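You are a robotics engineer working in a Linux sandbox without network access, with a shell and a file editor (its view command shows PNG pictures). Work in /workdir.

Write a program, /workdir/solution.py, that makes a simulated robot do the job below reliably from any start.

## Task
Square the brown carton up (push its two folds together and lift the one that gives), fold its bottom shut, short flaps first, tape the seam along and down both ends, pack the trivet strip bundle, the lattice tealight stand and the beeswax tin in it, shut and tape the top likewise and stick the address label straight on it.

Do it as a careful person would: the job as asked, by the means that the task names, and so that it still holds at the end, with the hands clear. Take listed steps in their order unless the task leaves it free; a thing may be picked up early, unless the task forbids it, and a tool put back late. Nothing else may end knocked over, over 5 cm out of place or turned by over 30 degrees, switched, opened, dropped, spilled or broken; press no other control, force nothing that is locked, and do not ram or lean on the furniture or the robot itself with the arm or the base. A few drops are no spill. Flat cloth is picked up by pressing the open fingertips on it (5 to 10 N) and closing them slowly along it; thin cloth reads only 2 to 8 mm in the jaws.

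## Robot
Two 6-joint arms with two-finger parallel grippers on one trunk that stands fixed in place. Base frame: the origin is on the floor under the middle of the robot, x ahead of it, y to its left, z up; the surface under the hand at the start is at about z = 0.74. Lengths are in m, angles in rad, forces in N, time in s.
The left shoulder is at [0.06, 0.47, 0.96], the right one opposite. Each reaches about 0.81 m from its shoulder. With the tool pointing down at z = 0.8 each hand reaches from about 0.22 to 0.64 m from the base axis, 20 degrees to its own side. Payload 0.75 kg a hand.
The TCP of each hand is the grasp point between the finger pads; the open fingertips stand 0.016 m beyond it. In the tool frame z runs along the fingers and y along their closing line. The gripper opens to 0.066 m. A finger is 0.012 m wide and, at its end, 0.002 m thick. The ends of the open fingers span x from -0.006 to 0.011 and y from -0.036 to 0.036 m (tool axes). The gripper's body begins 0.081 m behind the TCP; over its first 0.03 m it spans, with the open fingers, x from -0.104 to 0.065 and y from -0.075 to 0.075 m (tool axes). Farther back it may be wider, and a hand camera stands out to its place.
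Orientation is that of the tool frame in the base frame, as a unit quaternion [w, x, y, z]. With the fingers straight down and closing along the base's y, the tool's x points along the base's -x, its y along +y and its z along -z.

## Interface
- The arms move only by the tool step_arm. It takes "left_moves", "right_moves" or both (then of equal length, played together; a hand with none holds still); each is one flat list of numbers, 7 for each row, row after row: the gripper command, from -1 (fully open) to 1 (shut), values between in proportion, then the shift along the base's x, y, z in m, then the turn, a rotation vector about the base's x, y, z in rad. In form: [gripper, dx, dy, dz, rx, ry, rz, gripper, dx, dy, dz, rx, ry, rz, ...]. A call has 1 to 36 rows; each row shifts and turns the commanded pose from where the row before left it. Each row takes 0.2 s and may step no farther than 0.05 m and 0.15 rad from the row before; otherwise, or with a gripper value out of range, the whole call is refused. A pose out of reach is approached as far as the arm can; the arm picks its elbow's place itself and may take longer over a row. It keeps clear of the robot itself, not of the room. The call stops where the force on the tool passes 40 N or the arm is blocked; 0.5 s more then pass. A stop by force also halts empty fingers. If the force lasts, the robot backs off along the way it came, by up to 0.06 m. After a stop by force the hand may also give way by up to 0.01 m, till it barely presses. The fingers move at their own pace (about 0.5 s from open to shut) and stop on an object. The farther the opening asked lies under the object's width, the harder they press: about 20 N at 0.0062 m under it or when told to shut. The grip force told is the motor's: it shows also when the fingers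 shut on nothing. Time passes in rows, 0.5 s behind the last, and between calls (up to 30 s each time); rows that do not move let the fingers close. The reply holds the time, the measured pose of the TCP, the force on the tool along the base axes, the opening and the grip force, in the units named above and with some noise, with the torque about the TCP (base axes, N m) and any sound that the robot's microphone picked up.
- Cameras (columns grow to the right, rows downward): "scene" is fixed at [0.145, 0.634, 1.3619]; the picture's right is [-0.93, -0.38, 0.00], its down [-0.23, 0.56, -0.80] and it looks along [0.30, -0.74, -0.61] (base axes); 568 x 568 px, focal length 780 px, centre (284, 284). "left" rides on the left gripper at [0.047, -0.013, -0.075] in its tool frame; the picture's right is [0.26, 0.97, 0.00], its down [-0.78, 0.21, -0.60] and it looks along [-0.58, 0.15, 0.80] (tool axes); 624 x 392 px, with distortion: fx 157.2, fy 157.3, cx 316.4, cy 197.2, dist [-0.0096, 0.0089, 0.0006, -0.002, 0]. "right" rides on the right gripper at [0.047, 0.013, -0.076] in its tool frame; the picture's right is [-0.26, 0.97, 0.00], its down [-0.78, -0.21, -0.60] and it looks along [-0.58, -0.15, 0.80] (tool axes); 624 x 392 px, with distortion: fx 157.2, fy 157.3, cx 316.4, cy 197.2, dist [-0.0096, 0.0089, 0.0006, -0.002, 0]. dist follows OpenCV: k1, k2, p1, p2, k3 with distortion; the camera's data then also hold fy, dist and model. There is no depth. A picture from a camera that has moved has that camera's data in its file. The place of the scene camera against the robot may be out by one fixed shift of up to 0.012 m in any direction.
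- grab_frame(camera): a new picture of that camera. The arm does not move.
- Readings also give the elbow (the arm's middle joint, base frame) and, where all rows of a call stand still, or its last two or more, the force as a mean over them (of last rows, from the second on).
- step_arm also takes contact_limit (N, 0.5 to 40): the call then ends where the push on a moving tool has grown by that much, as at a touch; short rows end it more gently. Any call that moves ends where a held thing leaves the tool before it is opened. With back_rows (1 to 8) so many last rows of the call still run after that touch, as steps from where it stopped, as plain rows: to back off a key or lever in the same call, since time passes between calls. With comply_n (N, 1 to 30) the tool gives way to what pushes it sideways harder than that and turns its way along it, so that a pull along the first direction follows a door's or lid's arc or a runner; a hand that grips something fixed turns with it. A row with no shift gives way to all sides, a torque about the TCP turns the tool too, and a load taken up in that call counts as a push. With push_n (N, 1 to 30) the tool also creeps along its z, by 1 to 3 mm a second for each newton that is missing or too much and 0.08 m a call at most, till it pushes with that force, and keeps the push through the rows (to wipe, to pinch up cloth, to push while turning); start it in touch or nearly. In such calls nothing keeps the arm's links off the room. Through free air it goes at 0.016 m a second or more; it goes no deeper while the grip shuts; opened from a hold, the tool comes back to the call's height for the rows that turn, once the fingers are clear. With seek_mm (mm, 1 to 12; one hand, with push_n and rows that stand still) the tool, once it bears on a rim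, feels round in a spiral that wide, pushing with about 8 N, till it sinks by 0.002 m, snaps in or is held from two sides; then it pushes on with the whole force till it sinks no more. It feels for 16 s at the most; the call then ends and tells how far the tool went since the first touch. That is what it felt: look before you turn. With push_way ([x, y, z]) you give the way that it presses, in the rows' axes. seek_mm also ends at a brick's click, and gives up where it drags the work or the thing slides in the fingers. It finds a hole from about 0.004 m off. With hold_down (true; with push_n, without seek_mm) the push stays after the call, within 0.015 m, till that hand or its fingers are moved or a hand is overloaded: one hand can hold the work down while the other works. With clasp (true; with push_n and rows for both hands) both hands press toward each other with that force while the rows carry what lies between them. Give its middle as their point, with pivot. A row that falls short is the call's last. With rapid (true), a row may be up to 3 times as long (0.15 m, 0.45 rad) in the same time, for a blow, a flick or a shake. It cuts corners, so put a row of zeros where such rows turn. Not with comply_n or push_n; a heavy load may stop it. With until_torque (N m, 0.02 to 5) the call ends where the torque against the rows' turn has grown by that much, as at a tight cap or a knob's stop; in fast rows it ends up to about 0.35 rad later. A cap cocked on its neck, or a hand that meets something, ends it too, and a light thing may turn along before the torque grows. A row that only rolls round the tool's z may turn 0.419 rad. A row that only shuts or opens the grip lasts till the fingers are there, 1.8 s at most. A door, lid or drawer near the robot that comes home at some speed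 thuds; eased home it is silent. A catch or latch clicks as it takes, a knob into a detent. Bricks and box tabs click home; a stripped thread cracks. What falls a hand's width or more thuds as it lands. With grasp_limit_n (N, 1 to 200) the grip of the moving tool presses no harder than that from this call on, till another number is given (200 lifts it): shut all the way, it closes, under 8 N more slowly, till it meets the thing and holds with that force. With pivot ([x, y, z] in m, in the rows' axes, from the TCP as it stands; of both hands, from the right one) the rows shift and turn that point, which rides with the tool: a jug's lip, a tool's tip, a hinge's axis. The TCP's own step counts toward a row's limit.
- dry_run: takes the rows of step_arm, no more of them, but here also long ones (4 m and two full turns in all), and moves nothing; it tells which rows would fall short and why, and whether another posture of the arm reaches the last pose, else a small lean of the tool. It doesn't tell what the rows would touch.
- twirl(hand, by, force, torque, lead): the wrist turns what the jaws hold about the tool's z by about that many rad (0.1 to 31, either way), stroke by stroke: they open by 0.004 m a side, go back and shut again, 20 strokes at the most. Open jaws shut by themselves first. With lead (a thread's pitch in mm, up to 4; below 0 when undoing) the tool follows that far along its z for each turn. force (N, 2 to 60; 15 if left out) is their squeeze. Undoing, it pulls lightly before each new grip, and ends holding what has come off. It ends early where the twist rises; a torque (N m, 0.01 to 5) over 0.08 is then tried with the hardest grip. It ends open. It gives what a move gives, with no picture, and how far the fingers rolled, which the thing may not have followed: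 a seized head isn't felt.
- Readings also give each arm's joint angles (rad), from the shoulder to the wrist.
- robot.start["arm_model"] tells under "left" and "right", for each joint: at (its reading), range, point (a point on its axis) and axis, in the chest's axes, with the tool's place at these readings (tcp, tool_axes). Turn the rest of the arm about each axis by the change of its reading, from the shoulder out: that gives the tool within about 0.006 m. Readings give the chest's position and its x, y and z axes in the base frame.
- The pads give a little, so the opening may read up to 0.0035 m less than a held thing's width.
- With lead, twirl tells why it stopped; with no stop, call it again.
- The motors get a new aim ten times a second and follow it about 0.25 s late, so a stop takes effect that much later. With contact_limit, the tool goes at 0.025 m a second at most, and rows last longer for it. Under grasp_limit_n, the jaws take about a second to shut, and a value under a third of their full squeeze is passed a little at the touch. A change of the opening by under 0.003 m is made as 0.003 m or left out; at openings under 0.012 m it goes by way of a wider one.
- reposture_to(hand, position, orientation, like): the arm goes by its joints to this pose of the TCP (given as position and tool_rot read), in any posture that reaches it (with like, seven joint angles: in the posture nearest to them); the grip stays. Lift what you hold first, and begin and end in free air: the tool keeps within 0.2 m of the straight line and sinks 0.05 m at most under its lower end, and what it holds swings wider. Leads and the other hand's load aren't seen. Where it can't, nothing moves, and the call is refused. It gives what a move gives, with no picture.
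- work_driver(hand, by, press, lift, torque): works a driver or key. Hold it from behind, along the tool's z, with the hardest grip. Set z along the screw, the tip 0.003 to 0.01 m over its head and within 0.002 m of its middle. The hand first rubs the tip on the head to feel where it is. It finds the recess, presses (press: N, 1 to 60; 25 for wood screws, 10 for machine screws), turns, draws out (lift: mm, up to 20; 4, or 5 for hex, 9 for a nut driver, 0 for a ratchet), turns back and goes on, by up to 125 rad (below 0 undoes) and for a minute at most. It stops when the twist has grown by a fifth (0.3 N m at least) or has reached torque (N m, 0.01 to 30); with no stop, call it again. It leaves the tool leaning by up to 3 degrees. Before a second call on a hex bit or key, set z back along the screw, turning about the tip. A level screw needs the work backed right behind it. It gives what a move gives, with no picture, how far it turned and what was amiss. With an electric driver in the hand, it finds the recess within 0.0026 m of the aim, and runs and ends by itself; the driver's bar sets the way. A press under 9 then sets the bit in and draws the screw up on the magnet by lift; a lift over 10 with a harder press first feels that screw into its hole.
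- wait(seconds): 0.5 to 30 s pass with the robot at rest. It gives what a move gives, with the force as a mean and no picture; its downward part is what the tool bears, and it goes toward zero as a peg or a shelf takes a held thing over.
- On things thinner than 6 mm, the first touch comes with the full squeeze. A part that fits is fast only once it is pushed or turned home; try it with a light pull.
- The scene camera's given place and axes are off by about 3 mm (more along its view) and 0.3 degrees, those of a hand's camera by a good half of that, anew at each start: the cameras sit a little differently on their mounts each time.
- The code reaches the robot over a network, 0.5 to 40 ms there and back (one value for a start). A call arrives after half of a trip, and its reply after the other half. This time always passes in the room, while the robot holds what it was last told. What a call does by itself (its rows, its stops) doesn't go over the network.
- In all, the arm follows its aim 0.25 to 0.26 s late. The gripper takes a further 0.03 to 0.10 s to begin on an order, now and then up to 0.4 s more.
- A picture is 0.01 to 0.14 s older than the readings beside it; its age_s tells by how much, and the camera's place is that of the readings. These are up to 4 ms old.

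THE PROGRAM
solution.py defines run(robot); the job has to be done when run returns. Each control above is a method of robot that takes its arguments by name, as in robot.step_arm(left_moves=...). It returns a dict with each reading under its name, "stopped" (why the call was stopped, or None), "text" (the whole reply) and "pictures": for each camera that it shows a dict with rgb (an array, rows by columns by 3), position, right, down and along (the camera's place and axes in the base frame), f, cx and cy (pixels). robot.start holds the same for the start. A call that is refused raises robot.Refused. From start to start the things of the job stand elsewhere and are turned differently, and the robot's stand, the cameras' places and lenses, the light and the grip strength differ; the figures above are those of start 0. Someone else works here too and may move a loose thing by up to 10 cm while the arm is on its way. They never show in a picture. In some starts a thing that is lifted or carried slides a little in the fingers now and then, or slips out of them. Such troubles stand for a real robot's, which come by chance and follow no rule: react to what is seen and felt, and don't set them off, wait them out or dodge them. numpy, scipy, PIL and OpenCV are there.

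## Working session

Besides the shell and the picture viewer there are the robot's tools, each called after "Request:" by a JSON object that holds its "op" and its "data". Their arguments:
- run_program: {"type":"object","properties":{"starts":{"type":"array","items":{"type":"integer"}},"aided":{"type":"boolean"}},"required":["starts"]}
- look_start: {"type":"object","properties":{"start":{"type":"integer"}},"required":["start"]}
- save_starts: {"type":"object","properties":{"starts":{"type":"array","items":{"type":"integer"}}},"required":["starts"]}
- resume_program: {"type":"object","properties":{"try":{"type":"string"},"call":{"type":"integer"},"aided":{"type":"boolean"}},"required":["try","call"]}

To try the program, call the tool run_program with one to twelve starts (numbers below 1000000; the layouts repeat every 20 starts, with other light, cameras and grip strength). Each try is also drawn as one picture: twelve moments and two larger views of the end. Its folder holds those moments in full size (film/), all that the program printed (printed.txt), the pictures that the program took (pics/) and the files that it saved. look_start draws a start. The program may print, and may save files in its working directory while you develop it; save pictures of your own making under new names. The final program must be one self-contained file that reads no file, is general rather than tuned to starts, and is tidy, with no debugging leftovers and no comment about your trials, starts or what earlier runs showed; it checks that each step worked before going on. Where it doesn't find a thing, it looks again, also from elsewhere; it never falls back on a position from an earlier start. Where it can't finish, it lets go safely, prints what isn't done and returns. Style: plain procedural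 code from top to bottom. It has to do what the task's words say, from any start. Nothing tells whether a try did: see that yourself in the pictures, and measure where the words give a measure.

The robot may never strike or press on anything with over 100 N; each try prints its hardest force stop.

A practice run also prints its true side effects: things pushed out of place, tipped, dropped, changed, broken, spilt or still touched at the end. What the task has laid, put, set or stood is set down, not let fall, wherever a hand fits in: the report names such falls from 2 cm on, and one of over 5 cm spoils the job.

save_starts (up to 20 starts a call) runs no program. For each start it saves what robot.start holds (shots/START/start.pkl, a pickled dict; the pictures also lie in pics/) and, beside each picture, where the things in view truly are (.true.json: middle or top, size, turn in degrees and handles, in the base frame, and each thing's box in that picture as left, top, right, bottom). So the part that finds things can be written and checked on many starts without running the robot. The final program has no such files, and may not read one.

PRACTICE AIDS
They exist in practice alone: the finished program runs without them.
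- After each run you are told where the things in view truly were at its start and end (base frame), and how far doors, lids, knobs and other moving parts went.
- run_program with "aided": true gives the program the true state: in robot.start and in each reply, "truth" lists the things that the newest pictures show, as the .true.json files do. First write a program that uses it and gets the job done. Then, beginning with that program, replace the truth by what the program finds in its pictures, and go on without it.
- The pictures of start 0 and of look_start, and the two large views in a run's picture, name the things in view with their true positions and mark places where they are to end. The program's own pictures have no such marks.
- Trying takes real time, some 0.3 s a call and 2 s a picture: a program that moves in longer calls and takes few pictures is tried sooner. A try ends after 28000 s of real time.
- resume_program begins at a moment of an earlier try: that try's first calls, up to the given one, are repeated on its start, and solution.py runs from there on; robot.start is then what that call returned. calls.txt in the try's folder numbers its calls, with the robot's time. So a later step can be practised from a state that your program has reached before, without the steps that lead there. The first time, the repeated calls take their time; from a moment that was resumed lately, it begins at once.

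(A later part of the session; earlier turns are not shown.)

```bash
cd /workdir; wc -l dev/src/*.py; cat dev/src/a_geometry.py dev/src/b_arm.py
```

```text
   82 dev/src/a_geometry.py
  324 dev/src/b_arm.py
  404 dev/src/c_vision.py
  193 dev/src/d_find.py
  261 dev/src/e_carry.py
  217 dev/src/f_carton.py
  154 dev/src/g_flaps.py
  183 dev/src/h_tape.py
   97 dev/src/i_pack.py
  113 dev/src/j_label.py
   93 dev/src/z_run.py
 2121 total
"""Erects a carton, tapes its bottom, packs three goods, tapes its top and labels it.

The program first calibrates both arms and all cameras on the flat carton. From then on it
fits a model of the carton to the edges in its pictures before and after every step.
Lengths are in m, forces in N, joint angles in rad and all other angles in degrees.
"""
import contextlib
import itertools

import cv2
import numpy as np
from scipy.ndimage import maximum_filter1d
from scipy.spatial.transform import Rotation

X, Y, Z = np.eye(3)
NIL = np.zeros(3)
TABLE = 0.74


# ---------------------------------------------------------------- geometry

def vec(*values):
    return np.array(values, float)


def unit(v):
    return v / np.linalg.norm(v)


def level(v):
    return v * vec(1, 1, 0)


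def cos(angle):
    return np.cos(np.radians(angle))


def sin(angle):
    return np.sin(np.radians(angle))


def wrap(angle, period=360):
    return (angle + period / 2) % period - period / 2


def heading(v):
    return np.degrees(np.arctan2(v[1], v[0]))


def compass(angle):
    return vec(cos(angle), sin(angle), 0)


def rotation(vector):
    return cv2.Rodrigues(np.asarray(vector, float))[0]


def about(axis, angle):
    return rotation(np.radians(angle) * axis)


def turn_between(a, b):
    """The rotation vector, in rad, that takes the axes a to the axes b."""
    return Rotation.from_matrix(b @ a.T).as_rotvec()


def frame(z, x):
    """Axes with the given z whose x lies as near to the given x as it can."""
    z = unit(z)
    y = unit(np.cross(z, x))
    return np.column_stack([np.cross(y, z), y, z])


def blend(a, b, t):
    """The pose that lies the share t of the way from pose a to pose b."""
    return a[0] + t * (b[0] - a[0]), rotation(t * turn_between(a[1], b[1])) @ a[1]


def shares(n):
    return np.linspace(0, 1, max(int(np.ceil(n)), 1) + 1)[1:]


# ---------------------------------------------------------------- arm model

HANDS = ("left", "right")
SIDE = {"left": 1, "right": -1}
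OTHER = {"left": "right", "right": "left"}
SHOULDER = {"left": vec(0.06, 0.47, 0.96), "right": vec(0.06, -0.47, 0.96)}
JOINT_SIGN = {"left": vec(-1, 1, 1, -1, 1, -1), "right": vec(1, 1, 1, 1, 1, 1)}
LINKS = ((Z, NIL), (Y, vec(0.0595, 0, 0.3)), (Y, 0.2 * Z), (Z, 0.1 * Z), (Y, 0.1 * Z), (Z, 0.1 * Z))
LOWEST = vec(-3.0, -1.78, 0.07, -2.98, -1.78, -2.95)
HIGHEST = vec(3.0, 1.19, 3.07, 2.98, 2.15, 2.95)
STIFFNESS = vec(80, 160, 160, 50, 80, 20)
FRICTION = vec(0.006, 0.0095, 0.008, 0.004, 0.003, 0.005)
SAG = vec(0, -0.016, -0.008, 0, 0, 0)
HOME = {"left": vec(-0.7, -0.1, 1.75), "right": vec(-0.1, -0.2, 1.85)}
OPEN = 0.066
TIP = 0.016


def chain(hand, q):
    """The tool's pose at the joint angles q, and a point and the axis of each joint."""
    p, R = SHOULDER[hand], np.eye(3)
    points, axes = [], []
    for angle, (axis, link) in zip(q, LINKS):
        points.append(p)
        axes.append(R @ axis)
        R = R @ rotation(angle * axis)
        p = p + R @ link
    return p, R, np.array(points), np.array(axes)


def forward(hand, q):
    return chain(hand, q)[:2]


def jacobian(hand, q):
    p, _, points, axes = chain(hand, q)
    return np.cross(axes, p - points).T


def postures(hand, p, R):
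    """The joint angles that reach a pose, one set for each way of bending the wrist."""
    wrist = p - 0.2 * R[:, 2] - SHOULDER[hand]
    upper, offset = np.hypot(0.0595, 0.3), np.arctan2(0.0595, 0.3)
    bend = (wrist @ wrist - upper ** 2 - 0.09) / (0.6 * upper)
    if abs(bend) > 0.95:
        return []
    bend = np.arccos(bend)
    q1 = np.arctan2(wrist[1], wrist[0])
    q2 = np.arccos(unit(wrist)[2]) - np.arctan2(0.3 * np.sin(bend), upper + 0.3 * np.cos(bend))
    M = (rotation(q1 * Z) @ rotation((q2 + bend) * Y)).T @ R
    return [vec(q1, q2 - offset, bend + offset, np.arctan2(s * M[1, 2], s * M[0, 2]),
                s * np.arccos(np.clip(M[2, 2], -1, 1)), np.arctan2(s * M[2, 1], -s * M[2, 0]))
            for s in (1, -1)]


def inverse(hand, p, R, near):
    """The joint angles for a pose that carry on from the posture near, or None."""
    found = [q for q in postures(hand, p, R) if q[4] * near[4] >= 0]
    return near + wrap(found[0] - near, 2 * np.pi) if found else None


def leeway(hand, poses, q):
    """How far the joints stay from their limits along the poses, from the posture q on."""
    least = np.inf
    for p, R, *_ in poses:
        q = inverse(hand, p, R, q)
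        if q is None:
            return -np.inf
        least = min(least, *(q - LOWEST), *(HIGHEST - q), abs(q[4]) - 0.1)
    return least


def best_posture(hand, poses):
    """The posture at the first pose that serves best for all of them, with its merit."""
    rated = [(min(leeway(hand, poses, q), 0.3) + 0.02 * np.sign(q[4]), q)
             for q in postures(hand, *poses[0][:2])]
    return max(rated, key=lambda r: r[0], default=(-np.inf, None))


def tip_at(point, R):
    """The pose that puts the ends of the fingers at a point."""
    return point - TIP * R[:, 2], R


def touching(point, inward, side, lean):
    """The pose that sets the open fingertips on a face, with the camera toward one side.

    A positive lean takes the wrist toward that side too.
    """
    R = frame(cos(lean) * inward - sin(lean) * side, side)
    return point - R @ vec(np.clip(0.0025 + 0.001 * lean, -0.006, 0.011), 0, TIP), R


# ---------------------------------------------------------------- moving
# An aim is (position, axes, opening, push); what is left out or None stays as it is, except
# that the push goes back to zero. Aims are true poses: the joints' zero errors, sag and
# friction are made up for, and a push is made by commanding the soft joints past the aim.

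LINK = {}
ARM = {}
GUN = {}


def call(name, **arguments):
    try:
        reply = getattr(LINK["robot"], name)(**arguments)
    except LINK["robot"].Refused as refusal:
        raise RuntimeError(f"the robot refused a call ({refusal})") from refusal
    if "left_position" in reply:
        LINK["reading"] = reply
    return reply


def read_pose(hand):
    w, x, y, z = LINK["reading"][hand + "_tool_rot"]
    return vec(*LINK["reading"][hand + "_position"]), Rotation.from_quat([x, y, z, w]).as_matrix()


def read_joints(hand):
    q = np.delete(LINK["reading"][hand + "_joint angles"], 2) * JOINT_SIGN[hand]
    J = jacobian(hand, q)
    error = read_pose(hand)[0] - forward(hand, q)[0]
    return q + J.T @ np.linalg.solve(J @ J.T + 1e-3 * np.eye(3), error)


def joints(hand):
    return read_joints(hand) + BELIEF["x"][ZERO[hand]]


def pose(hand):
    return forward(hand, joints(hand))


def fingertips(hand):
    p, R = pose(hand)
    return p + TIP * R[:, 2]


def lag(hand):
    """How far the hand is from its aim."""
    return pose(hand)[0] - ARM[hand]["p"]


def opening(hand):
    return LINK["reading"][hand + "_finger_gap"]


def adopt(hand):
    """Takes the place where the hand has come to rest as its aim."""
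    p, R = pose(hand)
    ARM[hand].update(p=p, R=R, q=joints(hand), push=NIL, way=np.zeros(6), sent=read_pose(hand))


def send(commands, **options):
    """Plays lists of commanded (position, axes, opening), cut into rows that are allowed."""
    rows = {hand: [] for hand in commands}
    for step in zip(*commands.values()):
        ends = [(ARM[hand]["sent"], end) for hand, end in zip(commands, step)]
        count = max(max(np.linalg.norm(b[0] - a[0]) / 0.049,
                        np.linalg.norm(turn_between(a[1], b[1])) / 0.148) for a, b in ends)
        count = len(shares(count))
        for hand, (a, b) in zip(commands, ends):
            row = [1 - 2 * b[2] / OPEN, *(b[0] - a[0]) / count, *turn_between(a[1], b[1]) / count]
            rows[hand] += [row] * count
            ARM[hand]["sent"] = b[:2]
    for first in range(0, len(rows[hand]), 36):
        moves = {h + "_moves": np.ravel(r[first:first + 36]).tolist() for h, r in rows.items()}
        reply = call("step_arm", **moves, **options)
        if reply["stopped"] or "out of reach" in reply["text"] or "would meet" in reply["text"]:
            for hand in commands:
                adopt(hand)
            raise RuntimeError(f"a move was cut short ({reply['stopped'] or 'no room'})")
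    return reply


def command(hand):
    """The pose to command so that the hand truly gets to its aim and pushes as wanted."""
    arm = ARM[hand]
    q = arm["q"] - BELIEF["x"][ZERO[hand]] + arm["bias"] + FRICTION * arm["way"]
    return *forward(hand, q + jacobian(hand, arm["q"]).T @ arm["push"] / STIFFNESS), arm["gap"]


def follow(paths, free=True, **options):
    """Plays lists of (joint angles, opening, push). In free air the arms' sag is learnt."""
    count = max(map(len, paths.values()))
    before = {hand: joints(hand) for hand in paths}
    commands = {hand: [] for hand in paths}
    for hand, path in paths.items():
        arm = ARM[hand]
        for q, gap, push in path + path[-1:] * (count - len(path)):
            arm.update(way=np.clip(arm["way"] + (q - arm["q"]) / 0.002, -1, 1), q=q, gap=gap, push=push)
            commands[hand].append(command(hand))
        arm["p"], arm["R"] = forward(hand, q)
    reply = send(commands, **options)
    for hand in paths:
        arm, q = ARM[hand], joints(hand)
        if free and not arm["push"].any():
            moved = np.abs(q - before[hand]) > 0.004
            arm["bias"] = arm["bias"] + 0.5 * np.clip(arm["q"] - q, -0.02, 0.02) * moved
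    return reply


def complete(hand, aim):
    arm = ARM[hand]
    given = itertools.zip_longest(aim, (arm["p"], arm["R"], arm["gap"], NIL))
    return tuple(usual if value is None else value for value, usual in given)


def play(paths, **options):
    """Moves the hands through lists of aims, one row for each."""
    steps = {hand: [] for hand in paths}
    for hand, aims in paths.items():
        q = ARM[hand]["q"]
        for p, R, gap, push in (complete(hand, aim) for aim in aims):
            q = inverse(hand, p, R, q)
            if q is None or (q < LOWEST - 0.03).any() or (q > HIGHEST + 0.03).any():
                raise RuntimeError(f"the {hand} hand cannot reach {p.round(2)}")
            steps[hand].append((q, gap, push))
    return follow(steps, **options)


def go(aims, step=0.03, still=0, **options):
    """Moves the hands in straight lines, by at most step a row, then rests for some rows."""
    ends = {hand: (complete(hand, (None, None, None, ARM[hand]["push"])), complete(hand, aim))
            for hand, aim in aims.items()}
    count = max(max(np.linalg.norm(b[0] - a[0]) / step, np.linalg.norm(b[3] - a[3]) / 5,
                    np.linalg.norm(turn_between(a[1], b[1])) / 0.12) for a, b in ends.values())
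    times = [*shares(count)] + [1] * still
    return play({hand: [(*blend(a, b, t), b[2], a[3] + t * (b[3] - a[3])) for t in times]
                 for hand, (a, b) in ends.items()}, **options)


def shift(offsets, **options):
    return go({hand: (ARM[hand]["p"] + offset,) for hand, offset in offsets.items()}, **options)


def both(aim, *arguments, **named):
    return {hand: aim(hand, *arguments, **named) for hand in HANDS}


def settle(*hands, within=0.001, weights=1):
    """Takes out what is left of the hands' errors in free air."""
    for _ in range(3):
        commands = {}
        for hand in hands:
            arm = ARM[hand]
            error = (arm["p"] - pose(hand)[0]) * weights
            if np.abs(error).max() > within:
                J = jacobian(hand, arm["q"])[:, :3]
                change = np.r_[J.T @ np.linalg.solve(J @ J.T + 1e-3 * np.eye(3), error), NIL]
                change *= np.abs(change) > 0.001
                way = np.where(change, np.sign(change), arm["way"])
                arm.update(bias=arm["bias"] + change - 0.15 * FRICTION * (way - arm["way"]), way=way)
                commands[hand] = [command(hand)]
        if not commands:
            return
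        send(commands)


def spring(hand):
    """The stiffness of the hand at its aim, in N/m."""
    J = jacobian(hand, ARM[hand]["q"])
    return np.linalg.inv(J / STIFFNESS @ J.T)


def reposture(hand, q):
    """Sends a hand in free air to a posture close by, which also renews its commanded pose."""
    arm = ARM[hand]
    arm.update(q=q, push=NIL, way=np.zeros(6))
    arm["p"], arm["R"] = forward(hand, q)
    arm["sent"] = p, R = command(hand)[:2]
    call("reposture_to", hand=hand, position=p.tolist(),
         orientation=np.roll(Rotation.from_matrix(R).as_quat(), 1).tolist(),
         like=np.insert(q * JOINT_SIGN[hand], 2, 0).tolist())


def swing(goals, gaps=None, pace=0.14):
    """Moves the arms by their joints through lists of postures."""
    paths = {}
    for hand, stops in goals.items():
        gap = (gaps or {}).get(hand, ARM[hand]["gap"])
        paths[hand] = [(a + t * (b - a), gap, NIL) for a, b in zip([ARM[hand]["q"]] + stops, stops)
                       for t in shares(np.abs((b - a) * vec(1.5, 1.5, 1.5, 1, 1, 1)).max() / pace)]
    follow(paths)


def at_home(hand, q):
    return np.r_[HOME[hand], q[3:]]


def travel(goals, gaps=None, pace=0.14):
    """Takes the arms to new postures by way of their high places, where the wrists turn."""
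    stops = {hand: [at_home(hand, ARM[hand]["q"])] for hand in goals}
    for hand, q in goals.items():
        if q[4] * ARM[hand]["q"][4] < 0:
            straight = at_home(hand, (q + ARM[hand]["q"]) / 2)
            straight[4] = -0.2 * np.sign(q[4])
            swing({hand: stops[hand] + [straight]}, pace=pace)
            reposture(hand, straight * vec(1, 1, 1, 1, -1, 1))
            stops[hand] = []
    swing({hand: stops[hand] + [at_home(hand, q), q] for hand, q in goals.items()}, gaps, pace)


def reach(plans, **options):
    """Travels to the first aim of each hand's plan, in a posture that suits the whole plan."""
    goals = {}
    for hand, aims in plans.items():
        merit, goals[hand] = best_posture(hand, aims)
        if merit < -0.05:
            raise RuntimeError(f"the {hand} hand cannot work at {aims[0][0].round(2)}")
    travel(goals, {hand: complete(hand, aims[0])[2] for hand, aims in plans.items()}, **options)


def go_home(*hands):
    swing({hand: [at_home(hand, ARM[hand]["q"])] for hand in hands})


def stand_back(hand):
    """Swings a hand aside, to leave the middle of the table to the other one."""
    home = at_home(hand, ARM[hand]["q"])
    if abs(ARM[hand]["q"][0]) > 0.05:
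        swing({hand: [home, np.r_[0, home[1:]]]})
```

```bash
cd /workdir; cat dev/src/c_vision.py
```

```text
# ---------------------------------------------------------------- pictures

def ramp(values, low, high):
    return np.clip((values - low) / (high - low), 0, 1)


def colours(rgb):
    """Brightness and warmth, and how well each pixel fits each class of colour."""
    smooth = cv2.GaussianBlur(rgb.astype("f4"), (0, 0), 0.7) + 12
    light = np.log(smooth)
    tints = light[..., :2] - light[..., 1:]
    grey = np.vstack([tints[np.abs(tints).sum(-1) < 0.22][::16], np.zeros((1, 2), "f4")])
    red, yellow = np.moveaxis(tints - np.median(grey, 0), -1, 0)
    warmth = smooth[..., 0] - smooth[..., 2]
    card = np.maximum(ramp(red + yellow, 0.15, 0.27), ramp(smooth[..., 0], 255, 262) * ramp(warmth, 25, 40))
    return {"light": smooth[..., 1], "warmth": warmth, "card": card,
            "red": ramp(red, 0.42, 0.55), "yellow": ramp(yellow - red, 0.15, 0.25),
            "wood": card * ramp(red - yellow, -0.08, -0.03) * ramp(red, 0.55, 0.42),
            "white": ramp(light[..., 1], 4.95, 5.25) * (1 - card)}


def take(name):
    """A new picture, with what is needed to work out where its camera truly was."""
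    shot = call("grab_frame", camera=name)["pictures"][name]
    picture = {"name": name, "rgb": shot["rgb"], **colours(shot["rgb"]), "place": vec(*shot["position"]),
               "axes": np.column_stack([shot["right"], shot["down"], shot["along"]]),
               "focal": vec(shot["f"], shot.get("fy", shot["f"])), "centre": vec(shot["cx"], shot["cy"]),
               "lens": shot.get("dist", np.zeros(5)),
               "joints": {hand: read_joints(hand) for hand in HANDS},
               "parts": {hand: ARM[hand]["load"] + hand_boxes(opening(hand)) for hand in HANDS}}
    return {**picture, "clear": unhidden(picture)}


def unhidden(picture):
    """Which pixels of a picture the robot does not cover."""
    height, width = picture["card"].shape
    pixels = np.stack(np.meshgrid(np.arange(2, width, 4), np.arange(2, height, 4)), -1)
    rays = np.dstack([(pixels - picture["centre"]) / picture["focal"], np.ones(pixels.shape[:2])])
    covered = hidden(2 * rays.reshape(-1, 3), seen_from(robot_boxes(picture), *camera_pose(picture)))
    clear = cv2.resize(1.0 - covered.reshape(rays.shape[:2]), (width - 4, height - 4))
    return np.pad(clear, 2).astype("f4")


def camera_pose(picture, x=None):
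    """Where the camera was, by the calibration x."""
    x = BELIEF["x"] if x is None else x
    name, p, R = picture["name"], picture["place"], picture["axes"]
    mount = x[MOUNT[name]]
    p, R = p + R @ mount[:3], R @ rotation(mount[3:])
    if name == "scene":
        return p, R
    read_p, read_R = forward(name, picture["joints"][name])
    true_p, true_R = forward(name, picture["joints"][name] + x[ZERO[name]])
    return true_p + true_R @ read_R.T @ (p - read_p), true_R @ read_R.T @ R


def project(picture, points):
    """The pixels of points that are given in the camera's axes."""
    x, y = (np.clip(points[..., i] / np.maximum(points[..., 2], 1e-3), -3, 3) for i in (0, 1))
    k1, k2, p1, p2, k3 = picture["lens"]
    r2 = x * x + y * y
    k = 1 + r2 * (k1 + r2 * (k2 + r2 * k3))
    bent = [x * k + 2 * p1 * x * y + p2 * (r2 + 2 * x * x), y * k + p1 * (r2 + 2 * y * y) + 2 * p2 * x * y]
    return np.stack(bent, -1) * picture["focal"] + picture["centre"]


def in_frame(picture, points):
    pixels = project(picture, points)
    size = vec(*picture["rgb"].shape[1::-1])
    return (points[..., 2] > 0.03) & (pixels > 2).all(-1) & (pixels < size - 3).all(-1)


def lookup(image, pixels):
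    flat = pixels.reshape(len(pixels), -1, 2).astype("f4")
    values = cv2.remap(image, flat, None, cv2.INTER_LINEAR, borderMode=cv2.BORDER_REPLICATE)
    return values.reshape(pixels.shape[:-1] + image.shape[2:])


# Things are modelled as boxes: (middles, axes, half sizes), one row for each box.

def as_boxes(boxes):
    return tuple(np.array(column) for column in zip(*boxes))


def seen_from(boxes, p, R):
    return (boxes[0] - p) @ R, R.T @ boxes[1], boxes[2]


def hidden(points, boxes):
    """Which of the points, in the camera's axes, lie behind one of the boxes."""
    middles, axes, halves = boxes
    origin = -np.einsum("kij,ki->kj", axes, middles)[:, None]
    rays = points @ axes + 1e-12
    halves = np.maximum(halves - 0.0004, 1e-5)[:, None]
    a, b = (-halves - origin) / rays, (halves - origin) / rays
    enter, leave = np.minimum(a, b).max(-1), np.maximum(a, b).min(-1)
    return ((enter < leave) & (enter < 0.999) & (leave > 0)).any(0)


DECK = vec(0, 0, 0.815), np.eye(3), vec(0.175, 0.6, 0.02)
FINGER = ((0.004, 0.012, 0.010, 0.0035), (-0.021, 0.013, 0.017, 0.007), (-0.046, 0.012, 0.023, 0.0095),
          (-0.07, 0.012, 0.025, 0.012))
BODY = [(vec(0, 0, -0.098), vec(0.022, 0.075, 0.017)), (vec(0.045, 0, -0.1), vec(0.02, 0.035, 0.022)),
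        (vec(-0.05, 0, -0.135), vec(0.054, 0.035, 0.03)), (vec(0, 0, -0.165), vec(0.04, 0.04, 0.05))]


def hand_boxes(gap):
    """The fingers and the body of a gripper, in its tool's axes."""
    fingers = [(vec(0.002, s * (gap / 2 + thickness - 0.001), z), vec(width, thickness, length))
               for s in (1, -1) for z, length, width, thickness in FINGER]
    return [(middle, np.eye(3), half) for middle, half in fingers + BODY]


def moved(boxes, p, R):
    return [(p + R @ middle, R @ axes, half) for middle, axes, half in boxes]


def robot_boxes(picture):
    """The parts of the robot that may hide something in a picture."""
    boxes = [DECK]
    for hand in HANDS:
        p, R, points, _ = chain(hand, picture["joints"][hand] + BELIEF["x"][ZERO[hand]])
        parts = picture["parts"][hand]
        boxes += moved(parts[:-len(BODY)] if hand == picture["name"] else parts, p, R)
        for a, b in ((points[1], points[2]), (points[2], points[4])):
            half = vec(0.04, 0.045, np.linalg.norm(b - a) / 2 + 0.02)
            boxes.append(((a + b) / 2, frame(b - a, Z + 0.01 * X), half))
    return as_boxes(boxes)


def edge_points(halves, spacing):
    """Points along the boxes' edges: their box, their place in it and the edge's direction."""
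    rows = [(k, np.insert(vec(*signs), axis, t) * half, np.eye(3)[axis])
            for k, half in enumerate(halves) for axis in range(3)
            for signs in itertools.product((-1, 1), repeat=2)
            for count in [int(2 * half[axis] / spacing)]
            for t in (np.arange(count) + 0.5) / max(count, 1) * 2 - 1]
    return tuple(np.array(column) for column in zip(*rows))


def placed(edges, boxes, chosen=slice(None), along=0):
    box, place, direction = (column[chosen] for column in edges)
    return boxes[0][box] + np.einsum("nij,nj->ni", boxes[1][box], place + along * direction)


def edge_profiles(picture, colour, boxes, points, across, reach):
    """For each point of a model's edges: how much like that edge the pixels across it look."""
    pixels, along = project(picture, points), across[:, ::-1] * vec(1, -1)
    steps = np.arange(-reach, reach + 1.0)
    grid = (pixels[:, None, None] + steps[:, None, None] * across[:, None, None]
            + vec(-2, 0, 2)[:, None] * along[:, None, None])
    strips = lookup(np.dstack([picture["light"], 1.5 * picture["warmth"], colour]), grid)
    strips[..., :2] /= strips[..., :1].mean((1, 2), keepdims=True)
    mean = strips.mean(2)
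    slope = np.linalg.norm(np.gradient(mean[..., :2], axis=1), axis=-1)
    slant = np.linalg.norm(strips[:, :, 2, :2] - strips[:, :, 0, :2], axis=-1) / 4
    strength = np.maximum(slope - 1.5 * slant - 0.008, 0)
    peaks = (slope == maximum_filter1d(slope, 3, axis=1)) * strength / (strength + 0.04)
    aside = np.c_[2.5 * across / picture["focal"], np.zeros(len(points))] * points[:, 2:]
    outline = hidden(9 * (points + aside), boxes) * 1.0 - hidden(9 * (points - aside), boxes)
    padded = np.pad(mean[..., 2], ((0, 0), (3, 3)), "edge")
    ahead, behind = padded[:, 6:], padded[:, :-6]
    inside = np.where(outline[:, None] > 0, ahead, behind)
    right_colours = np.where(outline[:, None] == 0, 0.6 * np.maximum(ahead, behind),
                             0.25 * inside + 0.75 * np.maximum(outline[:, None] * (ahead - behind), 0))
    return peaks * right_colours, slope, outline != 0


def search(profiles, weights, J, start, spread):
    """Samples ever closer round the step of the parameters that puts most points on edges."""
    reach, rows = profiles.shape[1] // 2, np.arange(len(J))
    step = np.zeros(len(start))
    for _ in range(4):
        blur = max(0.9, 0.35 * np.sqrt(np.median(np.einsum("ni,ij,nj->n", J, spread, J))))
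        soft = np.max([np.roll(profiles, k, 1) * np.exp(-k * k / (2 * blur * blur))
                       for k in range(-int(2 * blur), int(2 * blur) + 1)], axis=0)
        soft[:, [0, -1]] = 0
        tries = np.vstack([step, CHANCE.multivariate_normal(step, spread, 600)])
        places = np.clip(np.rint(tries @ J.T + reach), 0, 2 * reach).astype(int)
        merit = soft[rows, places] @ weights - 0.003 * weights.sum() * ((start + tries) ** 2).sum(1)
        best = tries[np.argsort(-merit)[:30]]
        step, spread = best.mean(0), 0.25 * spread + 0.75 * np.cov(best.T)
    return step, spread


def refine(profiles, slope, weights, J, start):
    """Least squares on the nearest edges: the step, its information and each point's support."""
    reach, rows = profiles.shape[1] // 2, np.arange(len(J))
    steps, step = np.arange(-reach, reach + 1.0), np.zeros(len(start))
    for _ in range(3):
        near = profiles * np.exp(-(steps - (J @ step)[:, None]) ** 2 / 3.4)
        k = np.clip(near.argmax(1), 1, 2 * reach - 1)
        support = near[rows, k]
        low, mid, high = (slope[rows, k + j] for j in (-1, 0, 1))
        found = steps[k] + np.clip(0.5 * (low - high) / np.minimum(low + high - 2 * mid, -1e-6), -0.5, 0.5)
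        weighted = 0.25 * J.T * support * weights
        step = np.linalg.solve(weighted @ J + np.eye(len(step)), weighted @ found - start)
    return step, weighted @ J, support


def in_sight(picture, edges, boxes, robot):
    """The edge points that can be seen: their numbers and places, the way across them and their weights."""
    points = placed(edges, boxes)
    chosen = np.flatnonzero(in_frame(picture, points))
    chosen = chosen[~hidden(points[chosen], boxes)]
    chosen = chosen[~hidden(points[chosen], robot)]
    along = project(picture, placed(edges, boxes, chosen, 0.002)) - project(picture, points[chosen])
    length = np.linalg.norm(along, axis=1) + 1e-9
    return chosen, points[chosen], along[:, ::-1] * vec(-1, 1) / length[:, None], np.minimum(2 * length, 1)


def fit_edges(picture, colour, edges, model, covariance):
    """Fits model(y), boxes in the camera's axes, to a picture; y is near 0 by the covariance.

    Gives y, its information, a score, the visible outline and the share of it that was found.
    """
    root = np.linalg.cholesky(covariance)
    w, spread = np.zeros(len(root)), np.eye(len(root))
    robot = seen_from(robot_boxes(picture), *camera_pose(picture))
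    for turn in range(7):
        boxes = model(root @ w)
        chosen, points, across, weights = in_sight(picture, edges, boxes, robot)
        if len(chosen) < 10:
            return {"y": 0 * w, "information": 0 * spread, "score": 0, "share": 0, "outline": 3}
        pixels = project(picture, points)
        J = np.array([((project(picture, placed(edges, model(root @ (w + 0.01 * e)), chosen)) - pixels)
                       * across).sum(1) / 0.01 for e in np.eye(len(w))]).T
        reach = int(np.clip(2.5 * np.percentile(np.einsum("ni,ij,nj->n", J, spread, J), 80) ** 0.5, 6, 60))
        profiles, slope, outline = edge_profiles(picture, colour, boxes, points, across, reach)
        if turn < 4:
            step, spread = search(profiles, weights, J, w, spread)
            spread = (4 if turn < 3 else 0) * spread + 1e-4 * np.eye(len(w))
        else:
            step, information, support = refine(profiles, slope, weights, J, w)
        w = w + step
    back, length = np.linalg.inv(root), weights @ outline + 3
    return {"y": root @ w, "information": back.T @ information @ back, "score": support @ weights,
            "share": ((support > 0.1) * weights) @ outline / length, "outline": length}


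CHANCE = np.random.default_rng(0)


# ---------------------------------------------------------------- the carton's model
# Its x runs along the long walls and its z toward the top flaps. The walls are numbered
# round it, 0 and 2 being the long ones; flaps 0 to 3 are their top flaps and 4 to 7 their
# bottom flaps. A flap's angle is 0 in line with its wall and 90 when shut, and the corner
# angle between walls 0 and 3 is 2 when the carton lies flat and 90 when it is square.

LENGTH, WIDTH, CARD, FLAP = 0.21, 0.14, 0.0035, 0.07
HINGE = (0.0505, 0.047) * 2
END, FLANK, LID = LENGTH / 2 + CARD, WIDTH / 2 + CARD, HINGE[0] + CARD / 2
PANELS = 0.5 * np.array([(LENGTH, 2 * HINGE[0], CARD), (WIDTH, 2 * HINGE[1], CARD)] * 2
                        + [(LENGTH - 2 * CARD, FLAP, CARD), (WIDTH - 2 * CARD, FLAP, CARD)] * 4)
CARTON_EDGES = edge_points(PANELS, 0.008)

# One belief holds the joints' zero errors, the cameras' mounts and the carton's state.
ZERO = {"left": slice(0, 6), "right": slice(6, 12)}
MOUNT = {"left": slice(12, 18), "right": slice(18, 24), "scene": slice(24, 30)}
PLACE, TURN, CORNER, FLAPS, CARTON = slice(30, 33), slice(33, 36), 36, slice(37, 45), slice(30, 45)
RIG_SPREAD = vec(*[0.035, 0.01, 0.012, 0.07, 0.035, 0.06] * 2, *([0.0018] * 3 + [0.003] * 3) * 2,
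                 *[0.012] * 3, *[0.006] * 3)
BELIEF = {}


def folds(corner):
    """The four folds between the walls, in the carton's axes."""
    short, long = WIDTH * compass(-corner), LENGTH * X
    return np.array([-long - short, long - short, long + short, short - long]) / 2


def carton(x=None):
    """The carton's middle, axes, corner angle and flap angles."""
    x = BELIEF["x"] if x is None else x
    return x[PLACE].copy(), rotation(x[TURN]) @ BELIEF["axes"], x[CORNER], x[FLAPS].copy()


def carton_boxes(p, R, corner, flaps):
    middles, axes = np.zeros((12, 3)), np.zeros((12, 3, 3))
    ends = folds(corner)
    for wall in range(4):
        a, b = ends[wall], ends[(wall + 1) % 4]
        along = unit(b - a)
        out = vec(-along[1], along[0], 0)
        middles[wall], axes[wall] = (a + b + CARD * out) / 2, (along, Z, out)
        for flap, up in ((wall, Z), (wall + 4, -Z)):
            c, s = cos(flaps[flap]), sin(flaps[flap])
            middles[flap + 4] = middles[wall] + HINGE[wall] * up + FLAP / 2 * (c * up - s * out)
            axes[flap + 4] = along, c * up - s * out, c * out + s * up
    return middles @ R.T + p, R @ axes.transpose(0, 2, 1), PANELS


def expect(p=None, R=None, corner=None, flaps=None):
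    """Sets what the carton should be like after a step; flaps maps numbers to angles."""
    x = BELIEF["x"]
    now = carton()
    BELIEF["axes"], x[TURN] = now[1] if R is None else R, 0
    x[PLACE], x[CORNER] = now[0] if p is None else p, now[2] if corner is None else corner
    for flap, angle in (flaps or {}).items():
        x[FLAPS][flap] = angle


def doubt(slide=0.004, yaw=1.5, corner=0.0, flaps=None, rise=0.0005, tilt=0.2):
    """Widens the belief by how far the carton may have got from what is expected."""
    angles = [(flaps or {}).get(flap, 0.2) for flap in range(8)]
    if carton()[3][4] > 80:
        corner, angles[4:] = 0, [0.1] * 4
    spread = vec(slide, slide, rise, *np.radians([tilt, tilt, yaw]), corner, *angles)
    BELIEF["P"][CARTON, CARTON] += np.diag(spread ** 2)


def observe(picture):
    """Improves the belief by the carton's edges in a picture, if they fit; gives the fit."""
    def relative(x):
        eye, axes = camera_pose(picture, x)
        p, R, corner, flaps = carton(x)
        return (p - eye) @ axes, axes.T @ R, np.r_[corner, flaps]

    def change(x):
        p, R, shape = relative(x)
        return np.r_[p - start[0], turn_between(start[1], R), shape - start[2]]

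    def model(y):
        shape = start[2] + y[6:]
        return carton_boxes(start[0] + y[:3], rotation(y[3:6]) @ start[1], shape[0], shape[1:])

    x, P = BELIEF["x"], BELIEF["P"]
    start = relative(x)
    H = np.array([change(x + 1e-4 * e) / 1e-4 for e in np.eye(len(x))]).T
    C = H @ P @ H.T + np.diag(vec(*[0.0007] * 3, *[0.003] * 3, 0.1, *[0.4] * 8) ** 2)
    fit = max((fit_edges(picture, picture["card"], CARTON_EDGES, model, C) for _ in range(2)),
              key=lambda f: f["score"])
    if fit["share"] < 0.5 or fit["score"] < 12:
        return {**fit, "score": 0}
    gain = P @ H.T @ np.linalg.inv(C)
    left = np.linalg.inv(np.linalg.inv(C) + fit["information"])
    BELIEF.update(x=x + gain @ fit["y"], P=P - gain @ (C - left) @ gain.T)
    return fit


def explain(pictures, guesses=((NIL, 0),)):
    """Tries shifts and turns of the carton, each with the pictures in both orders, and keeps the best.

    Gives the share of the carton's outline that the pictures then show, and a score.
    """
    start, outcomes = dict(BELIEF), []
    for (offset, turn), order in itertools.product(guesses, (pictures, pictures[::-1])[:len(pictures)]):
        BELIEF.update(start, x=start["x"].copy())
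        expect(carton()[0] + offset, about(Z, turn) @ carton()[1])
        fits = [observe(picture) for picture in order]
        share = np.average([fit["share"] for fit in fits], weights=[fit["outline"] for fit in fits])
        score = sum(fit["score"] for fit in fits)
        outcomes.append((share * (score > 0), score, dict(BELIEF)))
    share, score, belief = max(outcomes, key=lambda outcome: outcome[0] ** 2 * outcome[1])
    BELIEF.update(belief)
    return share, score


def brown_places(pictures):
    """The shifts and turns of the carton by which most of it falls on brown pixels."""
    p = carton()[0]
    points = placed(CARTON_EDGES, carton_boxes(*carton()))[::4] - p
    offsets, turns = patch(NIL, 0.121, 0.121, 0.01).reshape(-1, 3), range(-48, 49, 8)
    merits = np.zeros((len(turns), len(offsets)))
    for picture in pictures:
        eye, axes = camera_pose(picture)
        worth = picture["clear"] * (3 * cv2.dilate(picture["card"], np.ones((5, 5))) - 2)
        for k, turn in enumerate(turns):
            rays = (p + offsets[:, None] + points @ about(Z, turn).T - eye) @ axes
            merits[k] += (lookup(worth, project(picture, rays)) * in_frame(picture, rays)).mean(1)
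    guesses = []
    for _ in range(4):
        k, best = np.unravel_index(merits.argmax(), merits.shape)
        guesses.append((offsets[best], turns[k]))
        merits[max(k - 1, 0):k + 2, np.linalg.norm(offsets - offsets[best], axis=1) < 0.025] = -np.inf
    return guesses


def upper_flaps():
    """The numbers of the flaps on top, the long ones first; none while the carton lies."""
    up = carton()[1][2, 2]
    return [flap + 4 * (up < 0) for flap in (0, 2, 1, 3) if abs(up) > 0.8]


def flap_angle(flap, pictures):
    """The angle at which the edges of a flap fit the pictures best."""
    p, R, corner, flaps = carton()
    box, place, direction = edge_points(PANELS[flap + 4][None], 0.005)
    edges = [column[place[:, 1] > 0.01 - FLAP / 2] for column in (box + flap + 4, place, direction)]
    angles = np.r_[flaps[flap], -60:111:2]
    merits = 6.0 * np.exp(-((angles - flaps[flap]) / 15) ** 2)
    for picture in pictures:
        eye = camera_pose(picture)
        robot = seen_from(robot_boxes(picture), *eye)
        for k, angle in enumerate(angles):
            flaps[flap] = angle
            boxes = seen_from(carton_boxes(p, R, corner, flaps), *eye)
            chosen, points, across, weights = in_sight(picture, edges, boxes, robot)
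            if len(chosen):
                profiles = edge_profiles(picture, picture["card"], boxes, points, across, 4)[0]
                merits[k] += ((profiles * np.exp(-np.arange(-4, 5) ** 2 / 5)).max(1) - 0.07) @ weights
    return angles[merits.argmax()]
```

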